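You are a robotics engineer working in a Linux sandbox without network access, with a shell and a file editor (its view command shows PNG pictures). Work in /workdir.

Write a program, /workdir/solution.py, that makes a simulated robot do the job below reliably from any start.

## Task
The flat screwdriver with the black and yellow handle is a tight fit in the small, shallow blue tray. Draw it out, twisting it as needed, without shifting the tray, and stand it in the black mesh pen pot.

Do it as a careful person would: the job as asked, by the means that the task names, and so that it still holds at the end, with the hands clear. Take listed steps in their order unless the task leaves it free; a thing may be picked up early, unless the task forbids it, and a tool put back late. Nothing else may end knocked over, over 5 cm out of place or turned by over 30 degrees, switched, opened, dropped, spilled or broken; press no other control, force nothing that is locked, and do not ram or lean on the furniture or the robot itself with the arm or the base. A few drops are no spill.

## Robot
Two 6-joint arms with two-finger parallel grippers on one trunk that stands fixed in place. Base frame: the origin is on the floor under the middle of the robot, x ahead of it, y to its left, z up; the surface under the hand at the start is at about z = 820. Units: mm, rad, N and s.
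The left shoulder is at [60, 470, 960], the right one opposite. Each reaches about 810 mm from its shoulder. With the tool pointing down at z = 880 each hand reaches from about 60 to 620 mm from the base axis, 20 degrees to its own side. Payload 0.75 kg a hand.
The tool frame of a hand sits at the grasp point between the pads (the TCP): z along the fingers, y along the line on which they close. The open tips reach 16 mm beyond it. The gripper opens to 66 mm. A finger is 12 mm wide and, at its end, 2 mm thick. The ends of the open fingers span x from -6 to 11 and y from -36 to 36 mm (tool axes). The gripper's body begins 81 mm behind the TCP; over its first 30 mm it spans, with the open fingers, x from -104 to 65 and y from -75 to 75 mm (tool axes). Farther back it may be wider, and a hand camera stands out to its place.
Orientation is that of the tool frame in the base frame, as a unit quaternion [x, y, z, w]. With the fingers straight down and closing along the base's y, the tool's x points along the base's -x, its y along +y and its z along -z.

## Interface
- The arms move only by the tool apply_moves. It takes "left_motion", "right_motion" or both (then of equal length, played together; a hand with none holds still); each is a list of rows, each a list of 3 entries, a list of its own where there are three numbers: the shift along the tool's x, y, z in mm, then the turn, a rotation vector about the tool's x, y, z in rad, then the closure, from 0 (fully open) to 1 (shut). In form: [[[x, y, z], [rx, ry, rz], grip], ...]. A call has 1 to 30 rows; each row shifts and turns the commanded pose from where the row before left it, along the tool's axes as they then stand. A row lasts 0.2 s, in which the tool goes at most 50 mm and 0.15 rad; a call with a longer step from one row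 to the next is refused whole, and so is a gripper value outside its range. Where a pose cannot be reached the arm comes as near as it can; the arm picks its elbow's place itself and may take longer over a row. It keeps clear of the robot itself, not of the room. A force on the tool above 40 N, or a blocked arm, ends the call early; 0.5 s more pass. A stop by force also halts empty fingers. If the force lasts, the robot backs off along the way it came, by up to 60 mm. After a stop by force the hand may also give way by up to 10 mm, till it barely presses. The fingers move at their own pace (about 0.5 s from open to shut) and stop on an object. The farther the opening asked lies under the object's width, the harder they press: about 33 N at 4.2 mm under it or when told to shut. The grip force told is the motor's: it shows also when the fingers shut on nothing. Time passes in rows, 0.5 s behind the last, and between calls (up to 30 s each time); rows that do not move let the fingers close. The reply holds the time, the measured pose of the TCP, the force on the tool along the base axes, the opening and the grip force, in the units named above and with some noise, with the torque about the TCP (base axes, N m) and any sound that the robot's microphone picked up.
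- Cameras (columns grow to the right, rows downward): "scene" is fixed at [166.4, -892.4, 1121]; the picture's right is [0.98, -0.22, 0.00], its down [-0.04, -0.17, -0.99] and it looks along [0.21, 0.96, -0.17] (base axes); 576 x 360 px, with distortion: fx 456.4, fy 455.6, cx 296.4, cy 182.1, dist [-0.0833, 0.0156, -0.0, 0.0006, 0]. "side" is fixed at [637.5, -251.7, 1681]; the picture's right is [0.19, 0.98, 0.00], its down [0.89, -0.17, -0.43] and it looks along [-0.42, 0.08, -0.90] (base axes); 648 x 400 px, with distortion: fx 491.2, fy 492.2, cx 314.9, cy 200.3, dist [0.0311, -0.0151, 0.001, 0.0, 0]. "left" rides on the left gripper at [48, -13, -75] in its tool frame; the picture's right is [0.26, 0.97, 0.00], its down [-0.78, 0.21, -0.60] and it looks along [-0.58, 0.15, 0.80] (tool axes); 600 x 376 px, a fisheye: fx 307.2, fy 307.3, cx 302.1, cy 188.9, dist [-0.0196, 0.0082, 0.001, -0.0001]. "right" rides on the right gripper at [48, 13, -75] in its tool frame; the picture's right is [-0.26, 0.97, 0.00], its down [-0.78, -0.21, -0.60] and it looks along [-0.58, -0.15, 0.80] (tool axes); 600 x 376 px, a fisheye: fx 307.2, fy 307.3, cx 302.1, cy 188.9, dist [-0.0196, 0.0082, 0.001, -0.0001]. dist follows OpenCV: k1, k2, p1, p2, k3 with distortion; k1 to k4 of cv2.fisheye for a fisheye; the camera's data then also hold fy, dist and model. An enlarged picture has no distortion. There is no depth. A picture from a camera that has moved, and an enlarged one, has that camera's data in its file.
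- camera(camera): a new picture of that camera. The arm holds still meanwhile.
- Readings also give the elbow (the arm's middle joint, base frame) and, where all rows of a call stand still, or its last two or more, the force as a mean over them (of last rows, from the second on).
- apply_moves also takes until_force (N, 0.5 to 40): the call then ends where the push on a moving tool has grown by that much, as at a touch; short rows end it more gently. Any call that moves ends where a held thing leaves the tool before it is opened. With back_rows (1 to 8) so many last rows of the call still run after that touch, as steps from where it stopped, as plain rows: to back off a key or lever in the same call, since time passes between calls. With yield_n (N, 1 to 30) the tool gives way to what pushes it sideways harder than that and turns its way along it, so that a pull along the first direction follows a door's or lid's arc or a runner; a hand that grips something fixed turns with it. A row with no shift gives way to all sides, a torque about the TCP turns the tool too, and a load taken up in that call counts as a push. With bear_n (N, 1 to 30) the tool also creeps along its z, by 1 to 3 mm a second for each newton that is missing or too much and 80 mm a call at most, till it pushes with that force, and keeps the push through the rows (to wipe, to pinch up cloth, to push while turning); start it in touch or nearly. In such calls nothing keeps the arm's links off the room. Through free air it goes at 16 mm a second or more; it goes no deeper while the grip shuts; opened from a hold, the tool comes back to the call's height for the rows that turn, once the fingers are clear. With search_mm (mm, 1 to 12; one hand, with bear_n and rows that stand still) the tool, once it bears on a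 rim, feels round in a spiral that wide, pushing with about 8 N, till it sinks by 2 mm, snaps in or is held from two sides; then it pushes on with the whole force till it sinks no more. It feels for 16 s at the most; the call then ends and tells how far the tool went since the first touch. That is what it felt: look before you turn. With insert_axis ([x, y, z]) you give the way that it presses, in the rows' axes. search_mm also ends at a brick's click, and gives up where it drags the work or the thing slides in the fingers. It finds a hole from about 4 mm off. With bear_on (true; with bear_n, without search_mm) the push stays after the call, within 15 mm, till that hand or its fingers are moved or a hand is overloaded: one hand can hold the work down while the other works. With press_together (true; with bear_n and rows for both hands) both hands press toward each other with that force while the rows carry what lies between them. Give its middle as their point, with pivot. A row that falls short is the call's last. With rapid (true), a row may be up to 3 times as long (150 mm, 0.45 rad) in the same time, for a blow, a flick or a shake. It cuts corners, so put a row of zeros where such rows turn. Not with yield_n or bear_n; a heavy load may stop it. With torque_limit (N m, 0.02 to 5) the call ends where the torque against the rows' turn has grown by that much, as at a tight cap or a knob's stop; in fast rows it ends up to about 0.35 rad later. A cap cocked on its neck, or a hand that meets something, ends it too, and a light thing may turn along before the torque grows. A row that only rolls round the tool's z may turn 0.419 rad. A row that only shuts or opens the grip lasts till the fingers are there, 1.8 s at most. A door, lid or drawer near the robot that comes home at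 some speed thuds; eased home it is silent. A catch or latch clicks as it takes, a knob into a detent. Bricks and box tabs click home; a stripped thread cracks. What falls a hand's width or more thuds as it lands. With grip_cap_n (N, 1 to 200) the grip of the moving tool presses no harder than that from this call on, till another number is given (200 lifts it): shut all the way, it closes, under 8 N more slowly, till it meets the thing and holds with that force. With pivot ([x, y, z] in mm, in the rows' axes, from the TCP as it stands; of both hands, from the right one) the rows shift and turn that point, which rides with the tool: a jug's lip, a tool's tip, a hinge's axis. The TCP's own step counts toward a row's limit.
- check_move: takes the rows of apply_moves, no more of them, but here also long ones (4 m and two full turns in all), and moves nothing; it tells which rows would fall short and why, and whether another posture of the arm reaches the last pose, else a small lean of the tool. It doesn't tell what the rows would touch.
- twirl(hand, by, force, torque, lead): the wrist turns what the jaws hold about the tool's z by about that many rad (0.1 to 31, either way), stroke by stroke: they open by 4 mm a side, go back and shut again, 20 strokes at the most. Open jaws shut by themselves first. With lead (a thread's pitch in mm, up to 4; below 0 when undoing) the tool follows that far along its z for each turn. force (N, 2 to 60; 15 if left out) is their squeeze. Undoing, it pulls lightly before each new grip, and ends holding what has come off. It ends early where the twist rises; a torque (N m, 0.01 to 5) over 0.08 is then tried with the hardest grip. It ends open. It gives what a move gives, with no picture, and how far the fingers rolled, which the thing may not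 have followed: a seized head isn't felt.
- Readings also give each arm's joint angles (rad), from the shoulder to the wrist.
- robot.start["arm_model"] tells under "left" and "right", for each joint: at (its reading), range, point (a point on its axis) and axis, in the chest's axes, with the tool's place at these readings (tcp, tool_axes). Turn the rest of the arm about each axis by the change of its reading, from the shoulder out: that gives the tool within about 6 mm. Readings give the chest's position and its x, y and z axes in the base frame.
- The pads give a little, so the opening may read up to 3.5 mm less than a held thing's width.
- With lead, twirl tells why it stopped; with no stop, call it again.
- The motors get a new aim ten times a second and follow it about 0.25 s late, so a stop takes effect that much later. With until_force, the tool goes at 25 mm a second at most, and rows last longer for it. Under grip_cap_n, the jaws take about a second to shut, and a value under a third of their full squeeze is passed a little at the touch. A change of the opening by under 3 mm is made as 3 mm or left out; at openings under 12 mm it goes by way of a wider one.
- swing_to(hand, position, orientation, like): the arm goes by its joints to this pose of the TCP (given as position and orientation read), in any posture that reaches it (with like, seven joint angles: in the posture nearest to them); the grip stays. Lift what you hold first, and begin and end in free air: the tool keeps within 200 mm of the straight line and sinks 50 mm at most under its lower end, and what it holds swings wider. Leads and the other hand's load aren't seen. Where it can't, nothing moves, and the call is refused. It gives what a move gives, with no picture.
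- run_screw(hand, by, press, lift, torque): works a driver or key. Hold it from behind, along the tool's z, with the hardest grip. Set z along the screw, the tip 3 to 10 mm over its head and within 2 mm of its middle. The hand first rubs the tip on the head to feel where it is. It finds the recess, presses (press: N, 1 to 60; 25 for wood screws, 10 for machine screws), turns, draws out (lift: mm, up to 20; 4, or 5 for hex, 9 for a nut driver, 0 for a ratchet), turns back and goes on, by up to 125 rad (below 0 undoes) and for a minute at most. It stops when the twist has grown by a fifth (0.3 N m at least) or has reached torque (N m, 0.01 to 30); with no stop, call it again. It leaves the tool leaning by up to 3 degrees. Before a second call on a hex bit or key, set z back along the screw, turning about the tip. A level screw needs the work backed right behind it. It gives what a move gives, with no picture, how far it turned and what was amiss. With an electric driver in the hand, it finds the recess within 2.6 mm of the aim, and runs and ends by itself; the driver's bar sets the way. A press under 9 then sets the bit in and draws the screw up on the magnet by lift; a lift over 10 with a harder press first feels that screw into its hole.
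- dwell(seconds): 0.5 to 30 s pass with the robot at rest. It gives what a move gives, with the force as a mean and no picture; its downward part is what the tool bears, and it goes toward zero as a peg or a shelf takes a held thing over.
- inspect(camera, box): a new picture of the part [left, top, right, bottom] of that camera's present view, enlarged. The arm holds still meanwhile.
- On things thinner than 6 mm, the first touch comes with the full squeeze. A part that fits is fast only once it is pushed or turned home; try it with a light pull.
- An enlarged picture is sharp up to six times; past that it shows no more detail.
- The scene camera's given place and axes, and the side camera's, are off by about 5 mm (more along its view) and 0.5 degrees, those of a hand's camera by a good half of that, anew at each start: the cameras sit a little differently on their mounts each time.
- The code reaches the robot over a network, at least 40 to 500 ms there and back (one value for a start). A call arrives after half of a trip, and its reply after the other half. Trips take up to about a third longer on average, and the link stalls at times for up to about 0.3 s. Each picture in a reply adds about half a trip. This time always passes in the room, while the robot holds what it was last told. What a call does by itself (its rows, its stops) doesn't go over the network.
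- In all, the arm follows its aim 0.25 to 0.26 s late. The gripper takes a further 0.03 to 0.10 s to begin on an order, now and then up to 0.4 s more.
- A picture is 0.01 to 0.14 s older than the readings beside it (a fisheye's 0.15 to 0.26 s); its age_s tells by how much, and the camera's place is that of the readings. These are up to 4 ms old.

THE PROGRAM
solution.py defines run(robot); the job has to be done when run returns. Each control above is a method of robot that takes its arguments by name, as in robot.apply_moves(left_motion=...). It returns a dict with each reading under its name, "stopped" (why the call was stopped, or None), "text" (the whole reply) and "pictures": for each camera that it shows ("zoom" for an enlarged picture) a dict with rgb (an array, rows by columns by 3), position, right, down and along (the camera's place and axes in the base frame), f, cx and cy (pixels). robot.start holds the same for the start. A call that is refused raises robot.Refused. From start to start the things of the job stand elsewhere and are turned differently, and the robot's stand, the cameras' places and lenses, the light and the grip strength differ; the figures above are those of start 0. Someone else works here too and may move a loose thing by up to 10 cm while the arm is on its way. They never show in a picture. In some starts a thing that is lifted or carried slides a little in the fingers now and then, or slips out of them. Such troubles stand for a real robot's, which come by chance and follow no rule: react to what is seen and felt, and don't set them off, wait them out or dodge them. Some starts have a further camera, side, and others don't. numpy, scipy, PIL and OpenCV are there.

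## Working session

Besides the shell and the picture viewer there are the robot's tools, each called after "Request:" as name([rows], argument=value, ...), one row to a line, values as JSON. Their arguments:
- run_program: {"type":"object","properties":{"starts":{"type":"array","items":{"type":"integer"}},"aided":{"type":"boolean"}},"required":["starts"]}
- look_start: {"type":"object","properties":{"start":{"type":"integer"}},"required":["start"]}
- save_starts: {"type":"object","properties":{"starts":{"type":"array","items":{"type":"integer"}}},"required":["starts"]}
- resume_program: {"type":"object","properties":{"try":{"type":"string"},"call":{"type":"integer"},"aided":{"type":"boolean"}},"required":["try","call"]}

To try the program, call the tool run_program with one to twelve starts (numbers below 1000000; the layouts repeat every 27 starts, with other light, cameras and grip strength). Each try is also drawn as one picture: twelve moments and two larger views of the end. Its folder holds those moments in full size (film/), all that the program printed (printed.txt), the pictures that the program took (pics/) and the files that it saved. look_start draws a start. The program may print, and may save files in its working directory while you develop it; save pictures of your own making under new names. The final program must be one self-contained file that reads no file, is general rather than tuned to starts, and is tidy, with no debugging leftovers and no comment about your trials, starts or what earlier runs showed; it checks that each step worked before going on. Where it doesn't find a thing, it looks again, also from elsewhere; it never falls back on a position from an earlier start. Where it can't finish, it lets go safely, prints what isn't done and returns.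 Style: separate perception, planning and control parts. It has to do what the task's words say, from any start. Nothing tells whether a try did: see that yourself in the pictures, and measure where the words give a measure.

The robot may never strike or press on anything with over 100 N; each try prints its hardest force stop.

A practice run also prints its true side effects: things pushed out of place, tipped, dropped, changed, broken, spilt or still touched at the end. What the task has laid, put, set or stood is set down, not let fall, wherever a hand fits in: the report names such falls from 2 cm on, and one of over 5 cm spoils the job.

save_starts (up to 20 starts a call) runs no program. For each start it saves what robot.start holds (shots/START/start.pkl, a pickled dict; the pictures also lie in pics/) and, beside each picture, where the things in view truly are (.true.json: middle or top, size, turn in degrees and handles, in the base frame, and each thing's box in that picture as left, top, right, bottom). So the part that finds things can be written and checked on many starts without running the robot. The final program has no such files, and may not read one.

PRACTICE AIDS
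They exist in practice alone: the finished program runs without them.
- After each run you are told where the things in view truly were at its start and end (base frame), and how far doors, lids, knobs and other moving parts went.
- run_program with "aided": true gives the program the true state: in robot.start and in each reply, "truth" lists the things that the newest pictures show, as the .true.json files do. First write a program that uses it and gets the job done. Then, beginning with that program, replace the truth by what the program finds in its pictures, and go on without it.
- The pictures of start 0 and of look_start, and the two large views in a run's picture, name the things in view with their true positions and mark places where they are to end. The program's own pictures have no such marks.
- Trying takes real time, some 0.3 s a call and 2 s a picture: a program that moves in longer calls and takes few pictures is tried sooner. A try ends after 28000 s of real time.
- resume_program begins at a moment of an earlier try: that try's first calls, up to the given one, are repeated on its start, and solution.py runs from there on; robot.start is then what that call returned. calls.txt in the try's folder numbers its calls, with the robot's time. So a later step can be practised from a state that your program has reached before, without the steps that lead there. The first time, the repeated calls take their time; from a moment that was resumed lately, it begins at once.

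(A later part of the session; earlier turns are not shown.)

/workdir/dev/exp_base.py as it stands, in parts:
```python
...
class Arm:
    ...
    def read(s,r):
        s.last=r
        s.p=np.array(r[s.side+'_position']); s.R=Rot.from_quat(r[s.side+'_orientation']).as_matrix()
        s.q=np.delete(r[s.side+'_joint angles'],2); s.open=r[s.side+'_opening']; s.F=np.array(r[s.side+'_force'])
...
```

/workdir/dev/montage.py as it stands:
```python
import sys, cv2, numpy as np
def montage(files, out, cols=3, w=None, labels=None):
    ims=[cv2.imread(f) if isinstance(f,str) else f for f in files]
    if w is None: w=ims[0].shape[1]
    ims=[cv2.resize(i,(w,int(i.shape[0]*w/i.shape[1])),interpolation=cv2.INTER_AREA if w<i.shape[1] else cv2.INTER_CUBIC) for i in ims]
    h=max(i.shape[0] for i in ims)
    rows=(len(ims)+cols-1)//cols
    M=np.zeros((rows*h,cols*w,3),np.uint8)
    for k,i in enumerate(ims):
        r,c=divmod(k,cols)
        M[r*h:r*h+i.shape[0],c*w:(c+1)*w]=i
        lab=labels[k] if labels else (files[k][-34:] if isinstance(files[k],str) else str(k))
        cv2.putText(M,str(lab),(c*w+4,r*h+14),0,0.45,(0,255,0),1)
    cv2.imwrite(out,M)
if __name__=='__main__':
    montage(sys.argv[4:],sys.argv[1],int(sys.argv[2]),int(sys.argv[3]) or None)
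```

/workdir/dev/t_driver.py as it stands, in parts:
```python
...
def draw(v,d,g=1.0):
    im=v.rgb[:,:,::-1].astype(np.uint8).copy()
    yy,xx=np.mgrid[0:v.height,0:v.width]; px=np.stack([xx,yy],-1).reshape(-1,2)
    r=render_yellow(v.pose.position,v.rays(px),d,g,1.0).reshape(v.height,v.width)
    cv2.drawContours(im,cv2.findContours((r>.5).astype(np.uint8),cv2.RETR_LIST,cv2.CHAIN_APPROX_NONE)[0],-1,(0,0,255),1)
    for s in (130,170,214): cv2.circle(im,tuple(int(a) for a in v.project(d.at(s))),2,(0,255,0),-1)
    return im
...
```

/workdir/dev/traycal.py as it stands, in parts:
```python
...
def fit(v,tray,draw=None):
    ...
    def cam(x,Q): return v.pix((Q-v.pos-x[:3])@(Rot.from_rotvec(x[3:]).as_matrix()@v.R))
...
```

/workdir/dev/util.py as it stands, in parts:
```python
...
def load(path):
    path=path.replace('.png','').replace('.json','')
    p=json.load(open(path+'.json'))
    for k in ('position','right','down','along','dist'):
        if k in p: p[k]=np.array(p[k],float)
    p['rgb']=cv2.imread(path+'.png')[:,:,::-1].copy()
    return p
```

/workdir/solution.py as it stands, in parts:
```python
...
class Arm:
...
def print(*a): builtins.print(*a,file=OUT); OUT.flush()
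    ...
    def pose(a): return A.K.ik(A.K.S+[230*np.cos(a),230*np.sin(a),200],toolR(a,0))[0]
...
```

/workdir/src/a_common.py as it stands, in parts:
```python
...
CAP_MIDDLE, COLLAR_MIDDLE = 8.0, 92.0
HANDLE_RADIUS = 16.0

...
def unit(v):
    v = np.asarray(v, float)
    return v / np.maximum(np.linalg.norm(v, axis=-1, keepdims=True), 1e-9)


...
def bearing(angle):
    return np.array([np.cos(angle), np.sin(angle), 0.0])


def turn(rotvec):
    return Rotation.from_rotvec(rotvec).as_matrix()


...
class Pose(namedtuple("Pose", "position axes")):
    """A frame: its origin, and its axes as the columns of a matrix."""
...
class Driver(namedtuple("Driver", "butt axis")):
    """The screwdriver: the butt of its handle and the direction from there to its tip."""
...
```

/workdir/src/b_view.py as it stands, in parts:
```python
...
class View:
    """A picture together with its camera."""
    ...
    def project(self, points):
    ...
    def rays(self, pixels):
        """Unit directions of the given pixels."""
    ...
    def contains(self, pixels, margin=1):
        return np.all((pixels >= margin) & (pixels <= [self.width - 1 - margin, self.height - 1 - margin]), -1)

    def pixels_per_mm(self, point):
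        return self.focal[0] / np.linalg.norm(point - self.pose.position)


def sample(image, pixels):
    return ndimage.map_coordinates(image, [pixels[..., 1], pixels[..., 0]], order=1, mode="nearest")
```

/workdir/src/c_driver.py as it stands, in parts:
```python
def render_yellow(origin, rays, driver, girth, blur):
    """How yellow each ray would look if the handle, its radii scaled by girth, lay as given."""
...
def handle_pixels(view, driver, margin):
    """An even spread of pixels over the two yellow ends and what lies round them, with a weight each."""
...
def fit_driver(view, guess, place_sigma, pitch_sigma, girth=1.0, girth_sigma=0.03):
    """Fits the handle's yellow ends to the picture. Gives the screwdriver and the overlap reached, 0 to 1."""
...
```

View /workdir/dev/m1.png

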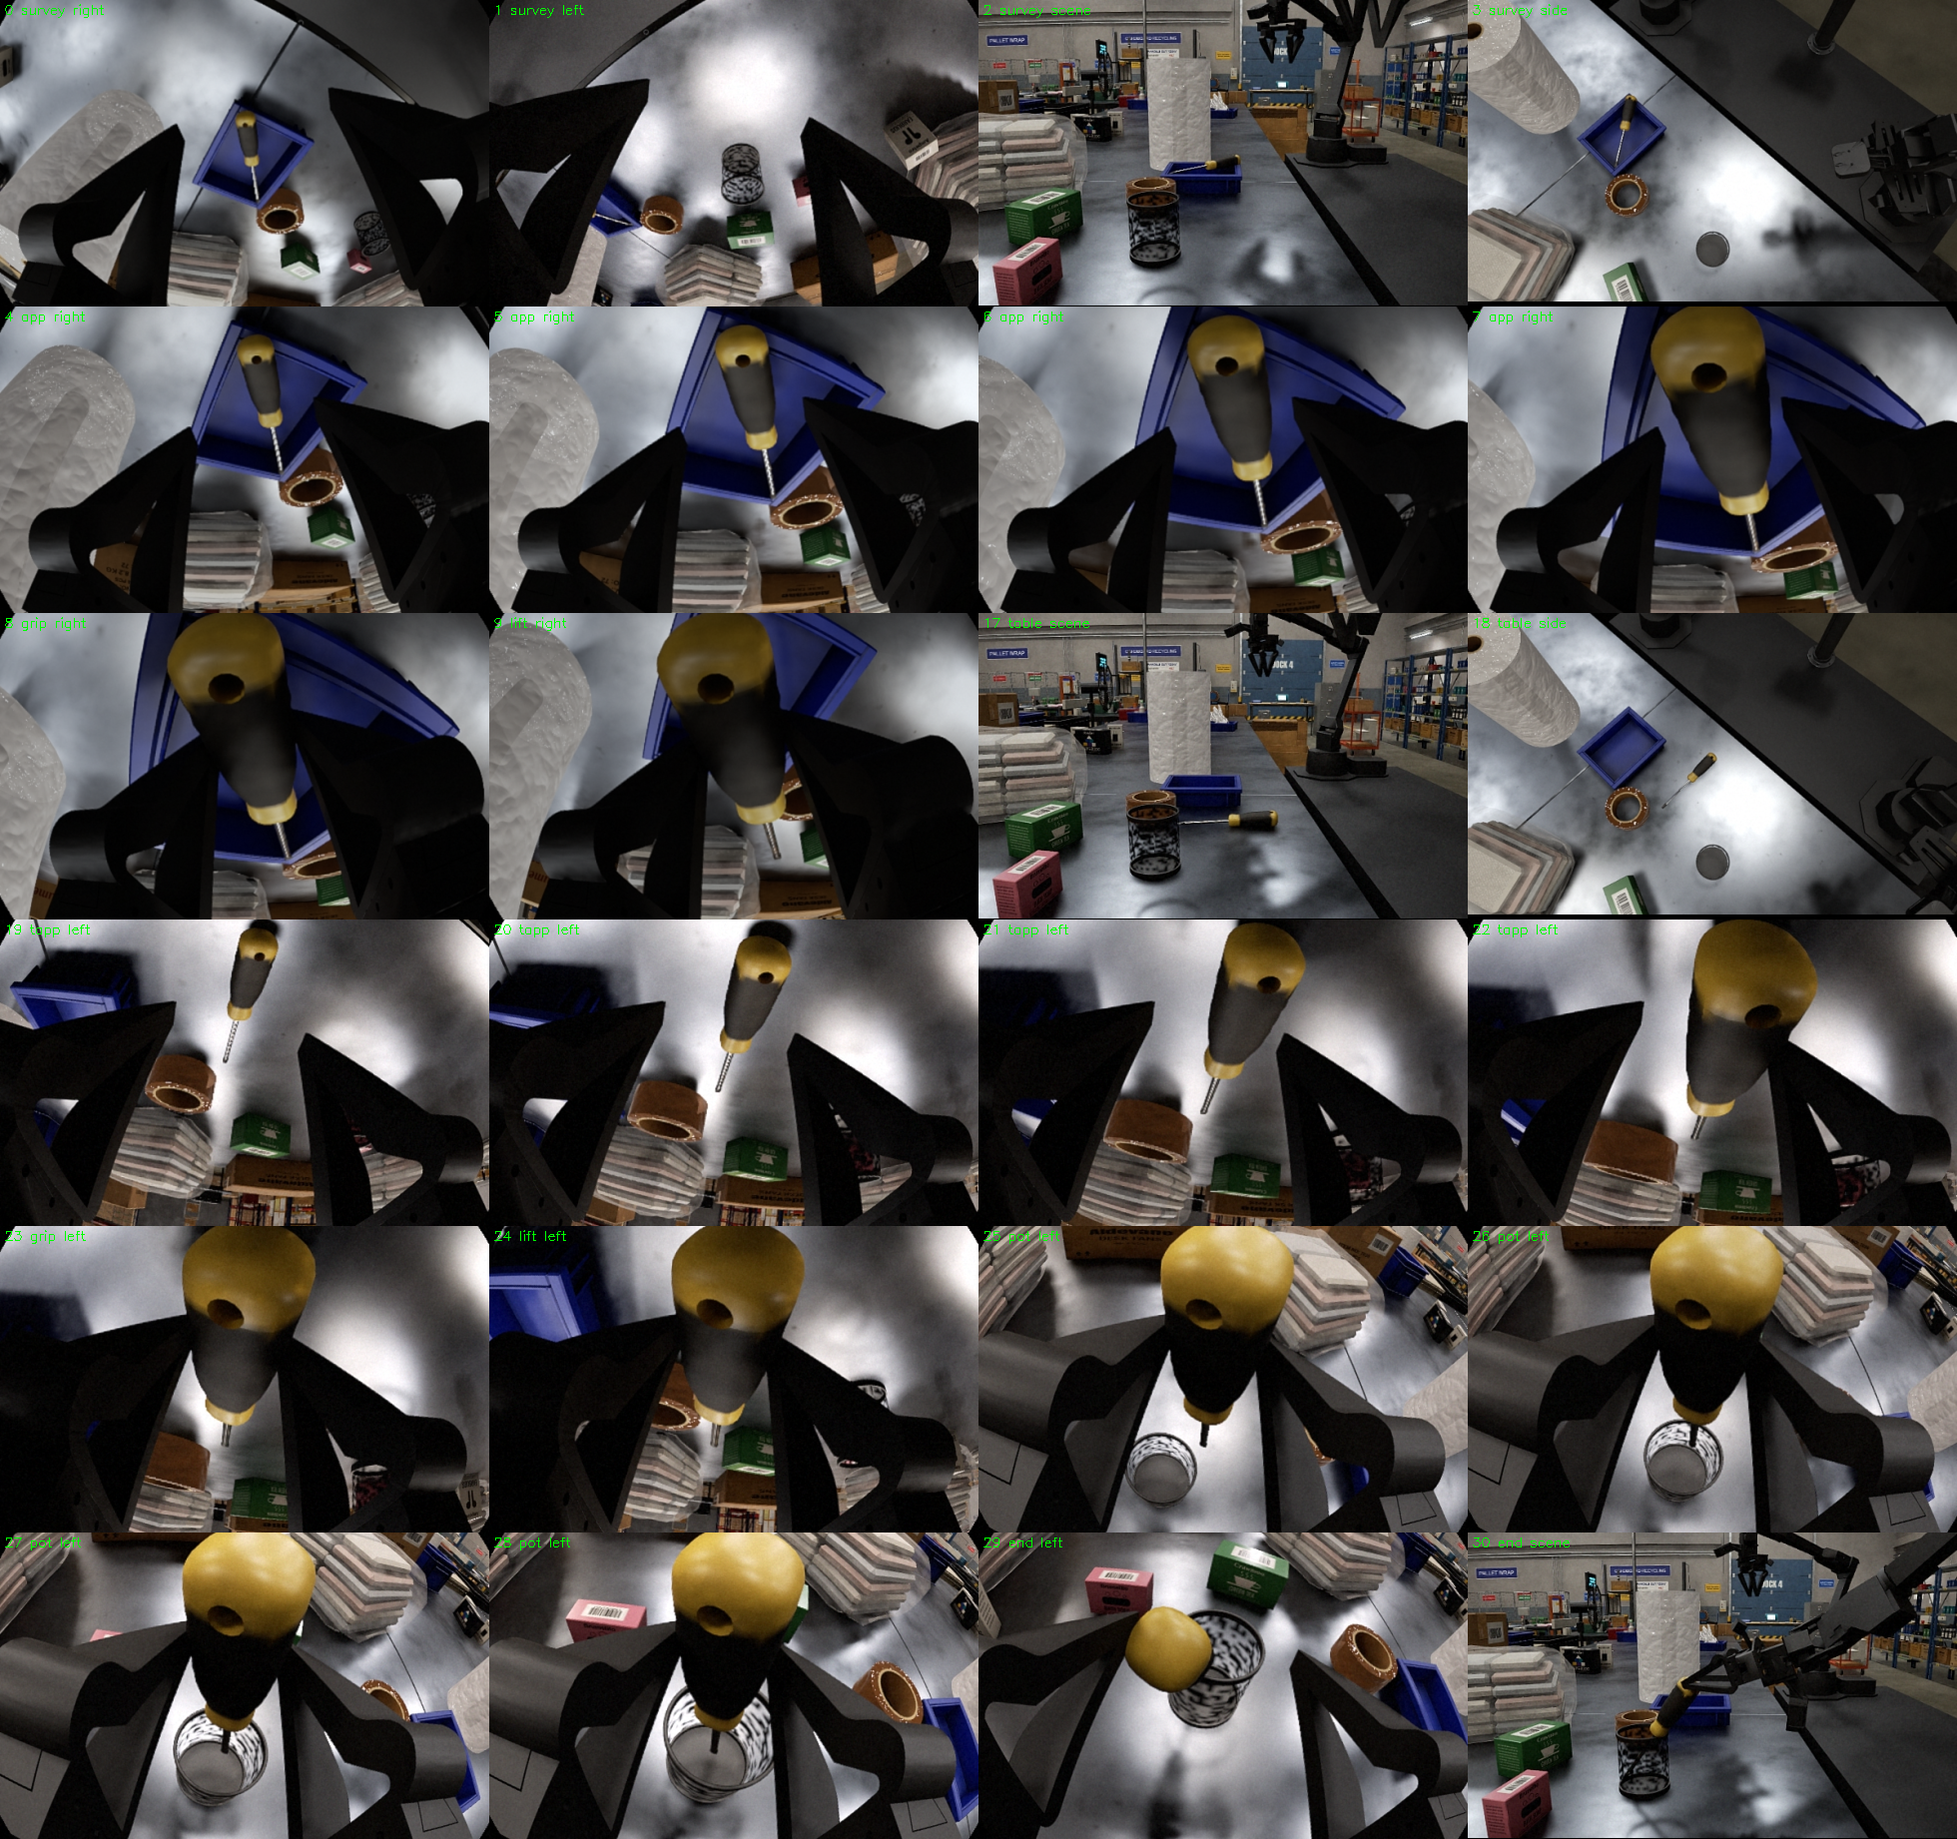

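```bash
cd /workdir && cat > dev/cal_handle.py <<'E'
import sys,pickle,glob,time; sys.path.insert(0,'dev')
exec(open('dev/t_driver.py').read().split("if __name__")[0])
D=[]
for f in sorted(glob.glob('runs/00[68]_start*/log.pkl')):
    k=0
    for e in pickle.load(open(f,'rb')):
        if e['tag']!='app': continue
        k+=1
        x,n,r=traycal.fit(cam.View(e['pic']),e['truth']['parts tray'])
        v=View(e['pic'],'right'); v.pose=Pose(v.pose.position+x[:3],turn(x[3:])@v.pose.axes)
        t=e['truth']['flat screwdriver']; y=np.radians(t['yaw']); ax=unit([np.cos(y),np.sin(y),-0.09]); c=np.array(t['centre'])+[0,0,-3]
        d,q=fit_driver(v,Driver(c-107*ax,ax),(30,30,30),0.2)
        px=handle_pixels(v,d,3.0); sc=v.pixels_per_mm(d.at(50)); blur=max(1.0,1.2/sc)
        seen=sample(cv2.GaussianBlur(v.yellow,(0,0),max(.45*blur*sc,.3)),px)
        D.append(dict(v=v,c=np.array(t['centre']),y=y,rays=v.rays(px),seen=seen,blur=blur,k=k,f=f))
pickle.dump([{k:(d[k] if k!='v' else d[k].pose.position) for k in d} for d in D],open('dev/hcal.pkl','wb'))
R0=HANDLE_RADII.copy(); S0=HANDLE_STATIONS.copy()
def setup(x):
    global HANDLE_RADII,CAP_END,COLLAR_START,HANDLE_STATIONS
    HANDLE_RADII=R0+x[5:21]; CAP_END=15.5+x[21]; COLLAR_START=81+x[22]; HANDLE_STATIONS=S0+np.interp(S0,[0,15,82,104],[0,0,x[22],x[23]])
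def drv(x,d):
    F=np.stack([bearing(d['y']),bearing(d['y']+np.pi/2),UP],1); ax=F@unit([1,x[3],x[4]])
    return Driver(d['c']+F@(x[:3]+[-54,0,0])-53*ax,ax)
def res(x):
    setup(x)
    return np.concatenate([render_yellow(d['v'].pose.position,d['rays'],drv(x,d),1.0,d['blur'])-d['seen'] for d in D]+[x[5:21]/1.0,np.diff(x[5:21])/0.3])
x=np.zeros(24); x[4]=-0.06; st=np.r_[.4,.4,.4,.005,.005,[.3]*19]
for it in range(10):
    r=res(x); J=np.stack([(res(x+d)-r)/h for d,h in zip(np.diag(st),st)],1); dx=np.linalg.lstsq(J,-r,rcond=None)[0]; x+=dx
    print(it,(r**2).sum(),x[:3],np.degrees(x[3:5]),x[21:],flush=True)
setup(x); print(HANDLE_STATIONS,HANDLE_RADII,CAP_END,COLLAR_START)
montage([draw(d['v'],drv(x,d)) for d in D[8:20]],'dev/m1.png',4,490)
E
time python3 dev/cal_handle.py
```

```text
0 7487.689329408608 [ 0.3  0.1 -0.1] [ 0.3 -2.1] [-0.2 -1.9 -1.7]
1 5356.9332760350935 [ 0.5  0.  -0.1] [ 0.6 -0.8] [-0.1 -3.7 -3.3]
2 3992.3106590224993 [ 0.7 -0.1 -0.2] [ 0.7 -0. ] [-0.2 -5.  -4. ]
3 3199.475442090964 [ 0.7 -0.1 -0.5] [0.7 0.5] [-0.1 -5.6 -4.5]
4 2828.890346596156 [ 0.7 -0.2 -0.8] [0.8 0.9] [ 0.2 -5.7 -4.7]
5 2643.7458928145657 [ 0.8 -0.3 -1.1] [0.8 1. ] [ 0.4 -5.6 -4.6]
6 2525.0463029675698 [ 0.9 -0.3 -1.3] [0.7 1.1] [ 0.5 -5.3 -4.6]
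7 2442.0663398917386 [ 0.9 -0.3 -1.6] [0.7 1.1] [ 0.6 -5.  -4.4]
8 2379.154034901547 [ 1.  -0.4 -1.8] [0.7 1.1] [ 0.6 -4.7 -4.3]
9 2339.6193236326462 [ 1.  -0.4 -1.9] [0.7 1.1] [ 0.7 -4.5 -4.3]
[ 0.   1.   3.   6.  10.  15.  38.3 55.1 64.5 71.9 77.5 85.6 91.7 95.7 98.7 99.7] [ 9.2 11.6 14.  15.7 16.2 16.4 16.3 15.6 13.7 11.7 11.6 11.6 12.6 11.6  9.   5.6] 16.15502015306206 76.53792726039896
real	0m27.409s
user	0m34.010s
sys	0m1.873s
```

View /workdir/dev/m1.png

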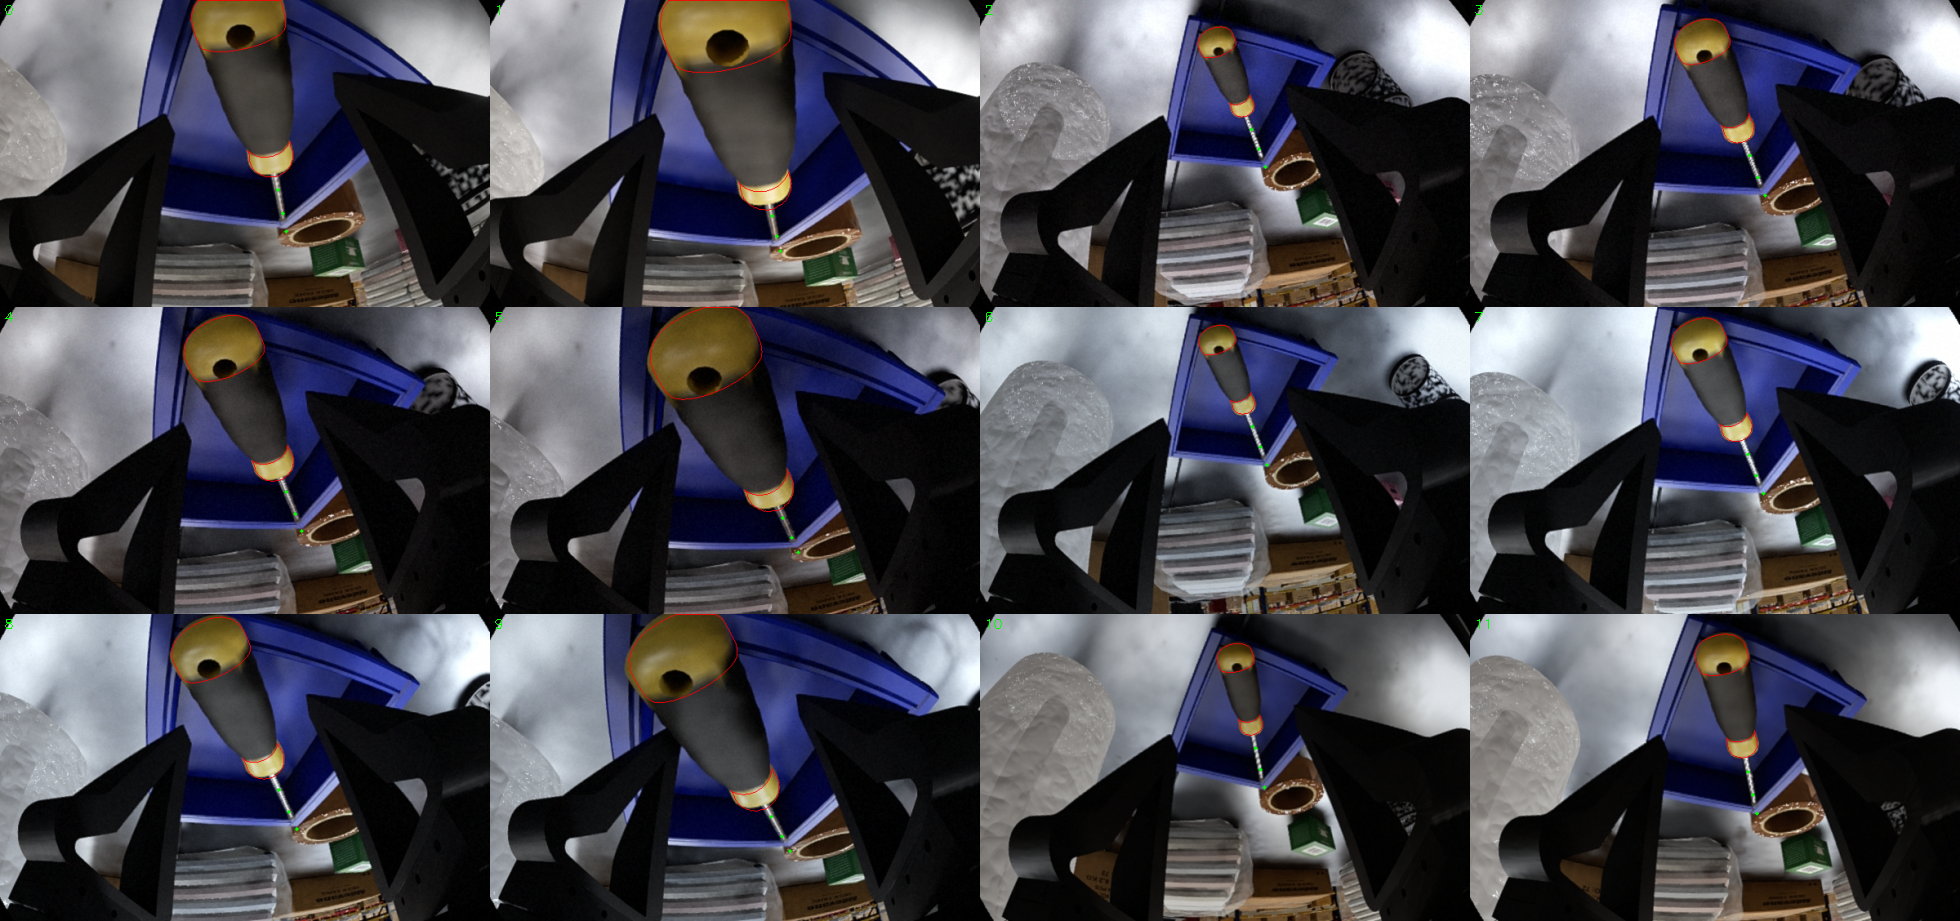

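```bash
cd /workdir && python3 - <<'E'
s=open('dev/cal_handle.py').read()
s=s.replace("np.diff(x[5:21])/0.3])","np.diff(x[5:21])/0.3,[(x[4]+0.085)*1e4]])").replace("x[4]=-0.06","x[4]=-0.085").replace("range(10)","range(16)")
open('dev/cal_handle.py','w').write(s)
E
time python3 dev/cal_handle.py; ls runs/003_start9/pics | head -40
```

```text
0 7656.3665982773 [0.2 0.1 0.1] [ 0.1 -4.9] [-1.2 -1.6 -0.4]
1 5491.58357578492 [0.4 0.1 0. ] [ 0.2 -4.9] [-2.2 -3.1 -0.7]
2 4140.748273420148 [0.4 0.  0. ] [ 0.2 -4.9] [-2.9 -4.1 -1. ]
3 3390.159090638621 [ 0.5 -0.  -0.1] [ 0.2 -4.9] [-3.3 -4.8 -1. ]
4 2989.685296854378 [ 0.5 -0.1 -0.4] [ 0.2 -4.9] [-3.4 -5.1 -1. ]
5 2778.84938476144 [ 0.5 -0.1 -0.5] [ 0.2 -4.9] [-3.4 -5.1 -1. ]
6 2666.9763763188275 [ 0.5 -0.2 -0.6] [ 0.1 -4.9] [-3.3 -5.  -1. ]
7 2589.1312575556262 [ 0.5 -0.2 -0.8] [ 0.1 -4.9] [-3.3 -4.9 -1. ]
8 2533.4568925652984 [ 0.5 -0.2 -0.9] [ 0.1 -4.9] [-3.2 -4.7 -0.9]
9 2488.446882225973 [ 0.4 -0.2 -1. ] [ 0.1 -4.9] [-3.2 -4.5 -0.8]
10 2447.7065722189873 [ 0.4 -0.2 -1.1] [ 0.1 -4.9] [-3.1 -4.2 -0.7]
11 2410.6301106190735 [ 0.4 -0.2 -1.1] [ 0.1 -4.9] [-3.1 -4.  -0.7]
12 2386.8708402821353 [ 0.4 -0.3 -1.1] [ 0.1 -4.9] [-3.1 -3.8 -0.7]
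13 2368.9717911903963 [ 0.4 -0.3 -1.1] [ 0.1 -4.9] [-3.1 -3.6 -0.7]
14 2355.02149947999 [ 0.4 -0.3 -1.1] [ 0.1 -4.9] [-3.  -3.4 -0.7]
15 2346.4396113367475 [ 0.3 -0.3 -1.1] [ 0.1 -4.9] [-3.  -3.4 -0.7]
[  0.    1.    3.    6.   10.   15.   38.7  55.8  65.3  72.9  78.6  87.6  94.3  98.8 102.2 103.3] [ 9.5 12.8 14.3 15.3 15.3 16.5 16.4 15.8 14.1 12.4 12.1 11.6 13.  12.8 10.   6.5] 12.489999681597203 77.64037117916095
000_left.json
000_left.png
000_right.json
000_right.png
000_scene.json
000_scene.png
000_side.json
000_side.png
001_zoom.json
001_zoom.png
002_zoom.json
002_zoom.png
003_zoom.json
003_zoom.png
004_zoom.json
004_zoom.png
real	0m44.685s
user	0m52.298s
sys	0m1.795s
```

View /workdir/dev/m1.png

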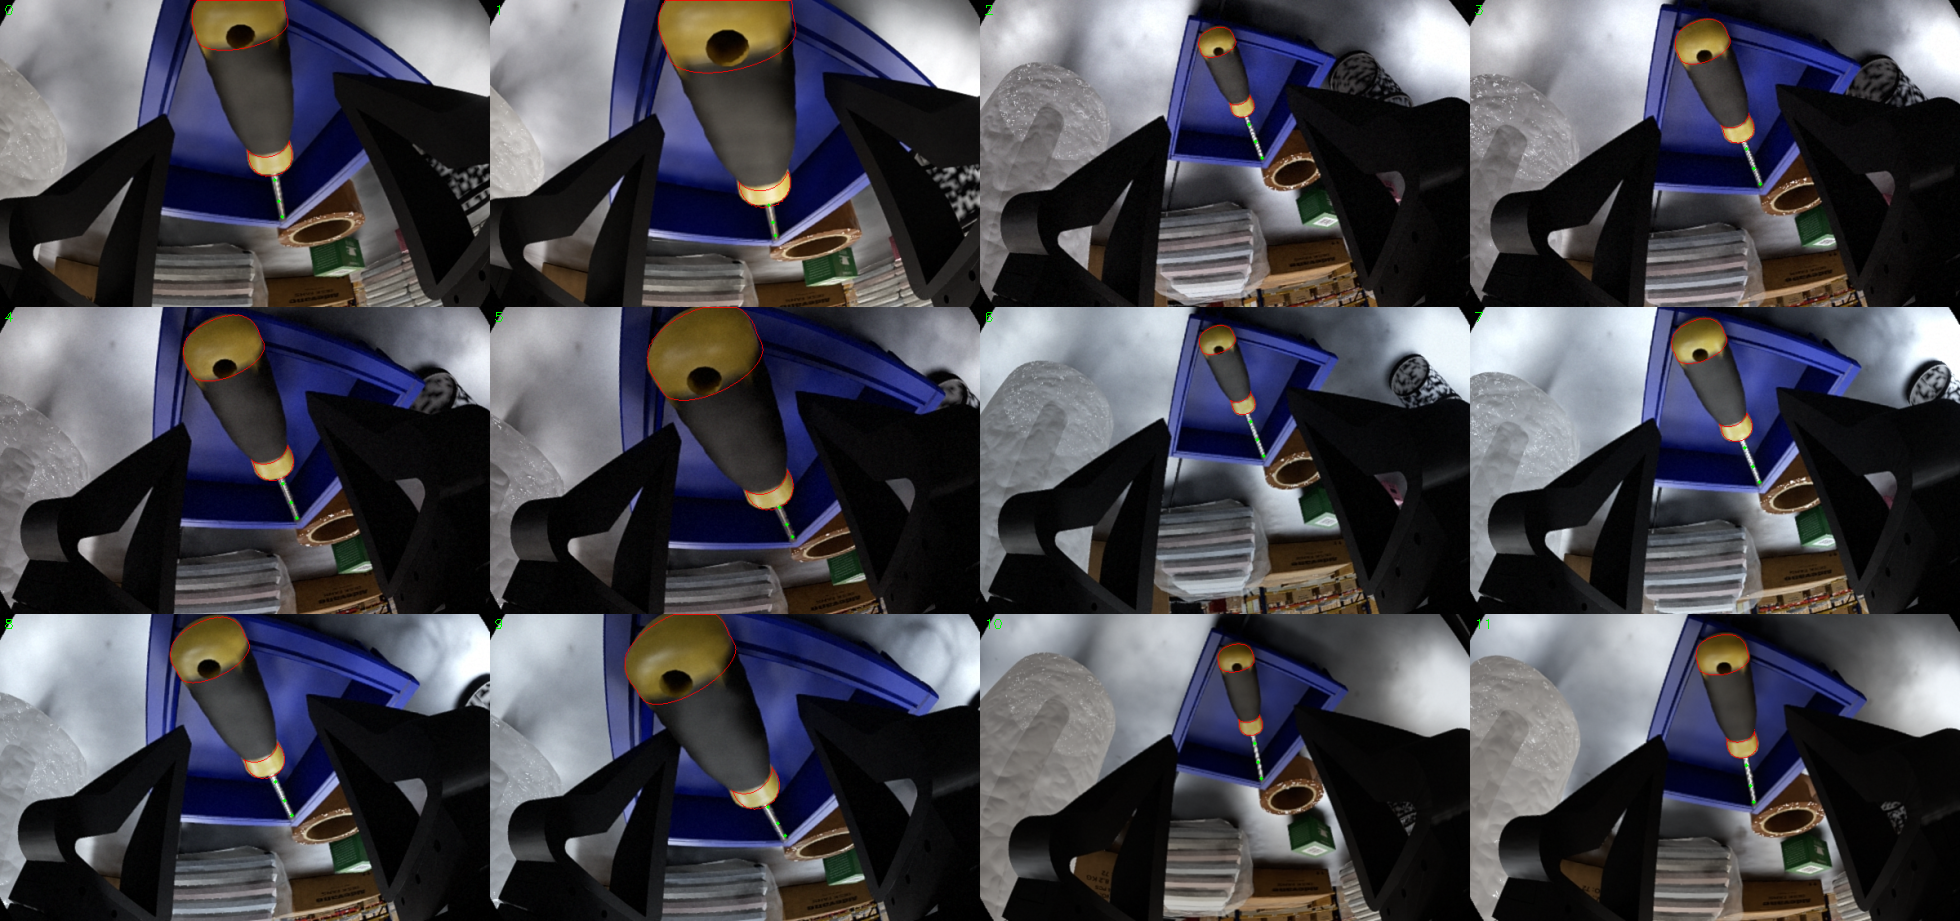

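```bash
cd /workdir && python3 - <<'E'
s=open('src/a_common.py').read()
import re
a=s.index('HANDLE_STATIONS'); b=s.index('HANDLE_RADIUS =')
s=s[:a]+'''HANDLE_STATIONS = np.array([0.0, 1.0, 3.0, 6.0, 15.0, 40.0, 56.0, 65.0, 73.0, 87.0, 94.0, 99.0, 102.0, 103.5])
HANDLE_RADII = np.array([9.5, 12.5, 14.2, 15.2, 16.3, 16.4, 15.8, 14.1, 12.4, 11.7, 13.0, 12.7, 10.0, 6.5])
CAP_END, COLLAR_START = 12.7, 77.6
CAP_MIDDLE, COLLAR_MIDDLE = 7.0, 91.0
'''+s[b:]
open('src/a_common.py','w').write(s)
E
python3 dev/t_driver.py | tail -4
cat > dev/data.py <<'E'
import sys,pickle,glob,time,json,os; sys.path.insert(0,'dev')
exec(''.join(open(f).read() for f in sorted(glob.glob('src/[a-f]_*.py'))))
from montage import montage
np.set_printoptions(precision=1,suppress=True,linewidth=200)
def shots():
    for d in sorted(glob.glob('shots/*'),key=lambda s:int(s.split('/')[1])):
        S=pickle.load(open(d+'/start.pkl','rb')); T={}
        for f in glob.glob(d+'/pics/*.true.json'):
            j=json.load(open(f)); j=j if isinstance(j,list) else j.get('things',j)
            for t in j: T[t['name']]=t
        yield int(d.split('/')[1]),S,T
def logs(pat='runs/00[68]_start*'):
    for f in sorted(glob.glob(pat+'/log.pkl')):
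        L=pickle.load(open(f,'rb')); T={}
        for e in L:
            T=dict(T,**e['truth']); e['T']=T
        yield f.split('/')[1],L
def crop(v,p,mm,size=120):
    c=v.project(p); r=mm*v.pixels_per_mm(p)
    M=np.array([[2*r/size,0,c[0]-r],[0,2*r/size,c[1]-r]])
    return cv2.warpAffine(v.rgb[:,:,::-1].astype(np.uint8),M,(size,size),flags=cv2.INTER_CUBIC|cv2.WARP_INVERSE_MAP)
E
cat > dev/t.py <<'E'
exec(open('dev/data.py').read())
ims=[];lab=[]
for n,S,T in shots():
    p=np.array(T['pen pot']['centre'])
    for c,pic in S['pictures'].items():
        v=View(pic,c)
        if v.contains(v.project(p)): ims.append(crop(v,p,100)); lab.append(f'{n}{c}')
for n,L in logs():
    for e in L:
        if e['tag']=='survey' and e['cam'] in('left','right'):
            p=np.array(L[3]['T']['pen pot']['centre']); v=View(e['pic'],e['cam'])
            if v.contains(v.project(p)): ims.append(crop(v,p,100)); lab.append(f"S{n[9:]}{e['cam']}")
print(len(ims)); montage(ims,'dev/m1.png',16,120,lab)
E
python3 dev/t.py
```

```text
1 [-53.   -0.3  -2.1   0.   -4.2 100.2] [0.9 0.3 1.7 0.1 0.7 0.6]
2 [-53.2  -0.3  -2.    0.1  -4.1 100.4] [0.9 0.2 1.  0.1 0.5 0.9]
3 [-53.6  -0.5  -1.5   0.1  -4.2 100.2] [0.5 0.2 0.6 0.2 0.4 0.6]
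4 [-53.6  -0.5  -1.5   0.2  -4.1  99.7] [0.4 0.3 0.6 0.3 0.3 0.7]Traceback (most recent call last):
  File "/workdir/dev/t.py", line 11, in <module>
    p=np.array(L[3]['T']['pen pot']['centre']); v=View(e['pic'],e['cam'])
               ~~~~~~~~~^^^^^^^^^^^
KeyError: 'pen pot'
```

View /workdir/dev/m1.png

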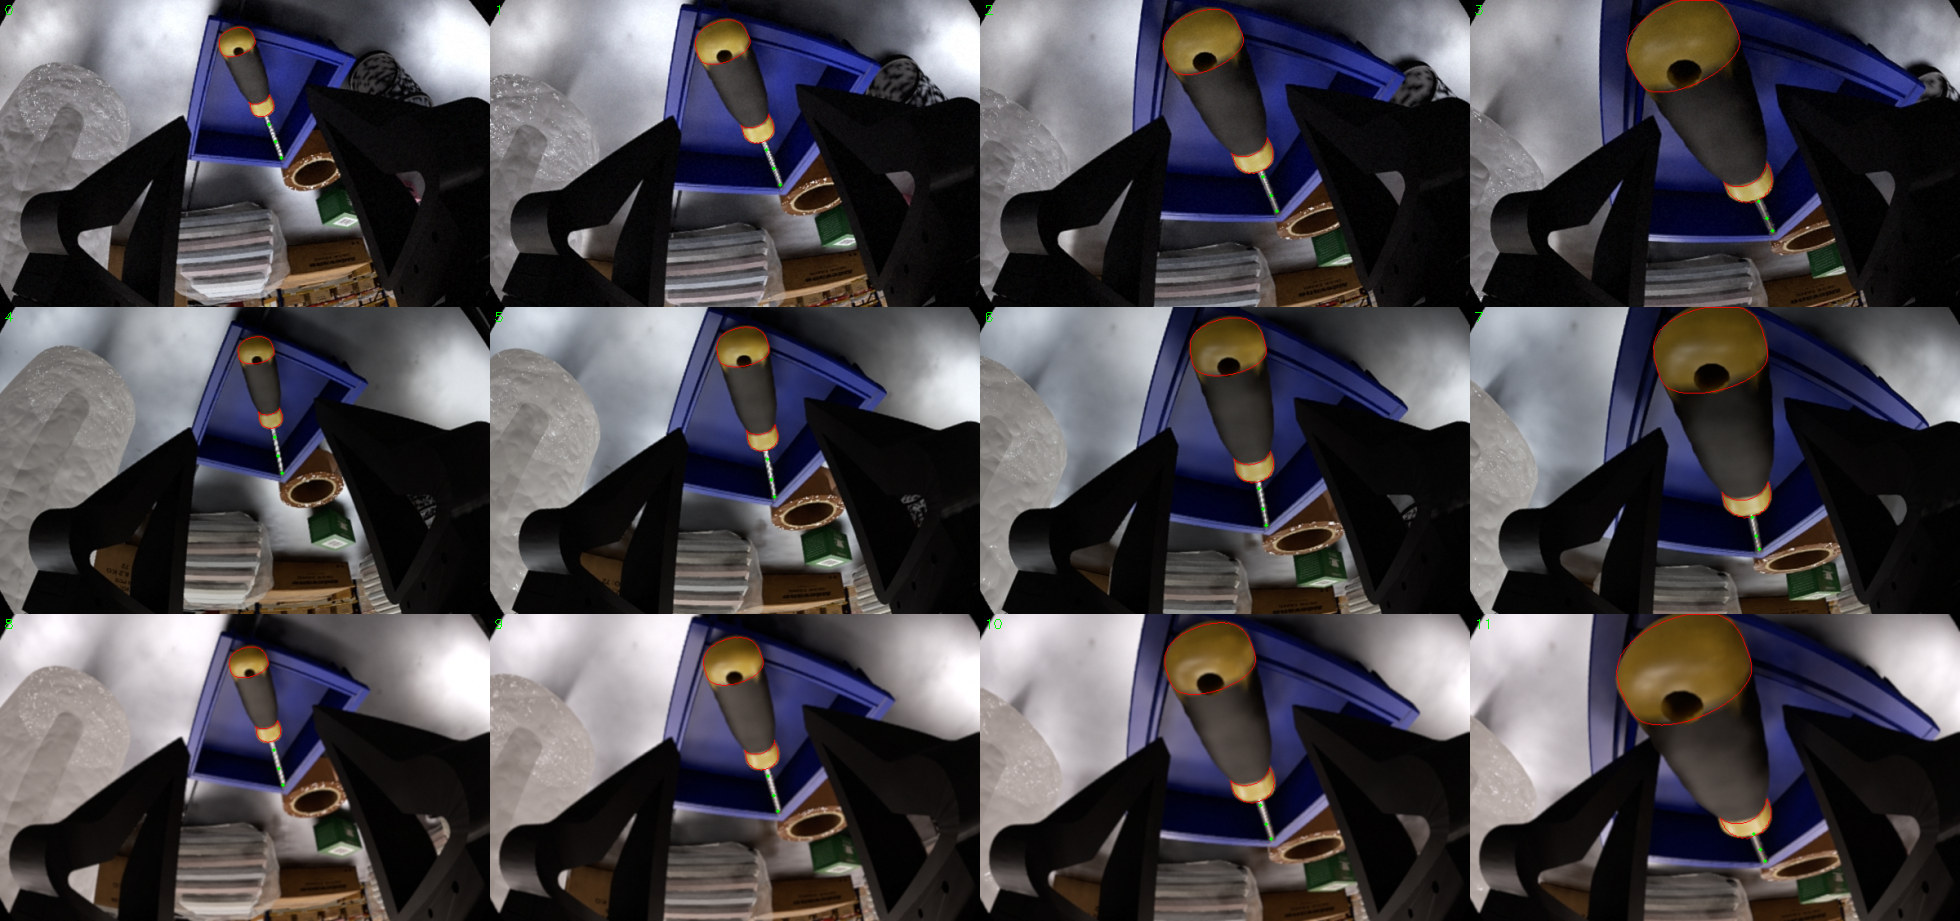

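```bash
cd /workdir && sed -i "s/p=np.array(L\[3\]\['T'\]\['pen pot'\]\['centre'\])/p=np.array([x for x in L if 'pen pot' in x['T']][0]['T']['pen pot']['centre'])/" dev/t.py && python3 dev/t.py
```

```text
173
```

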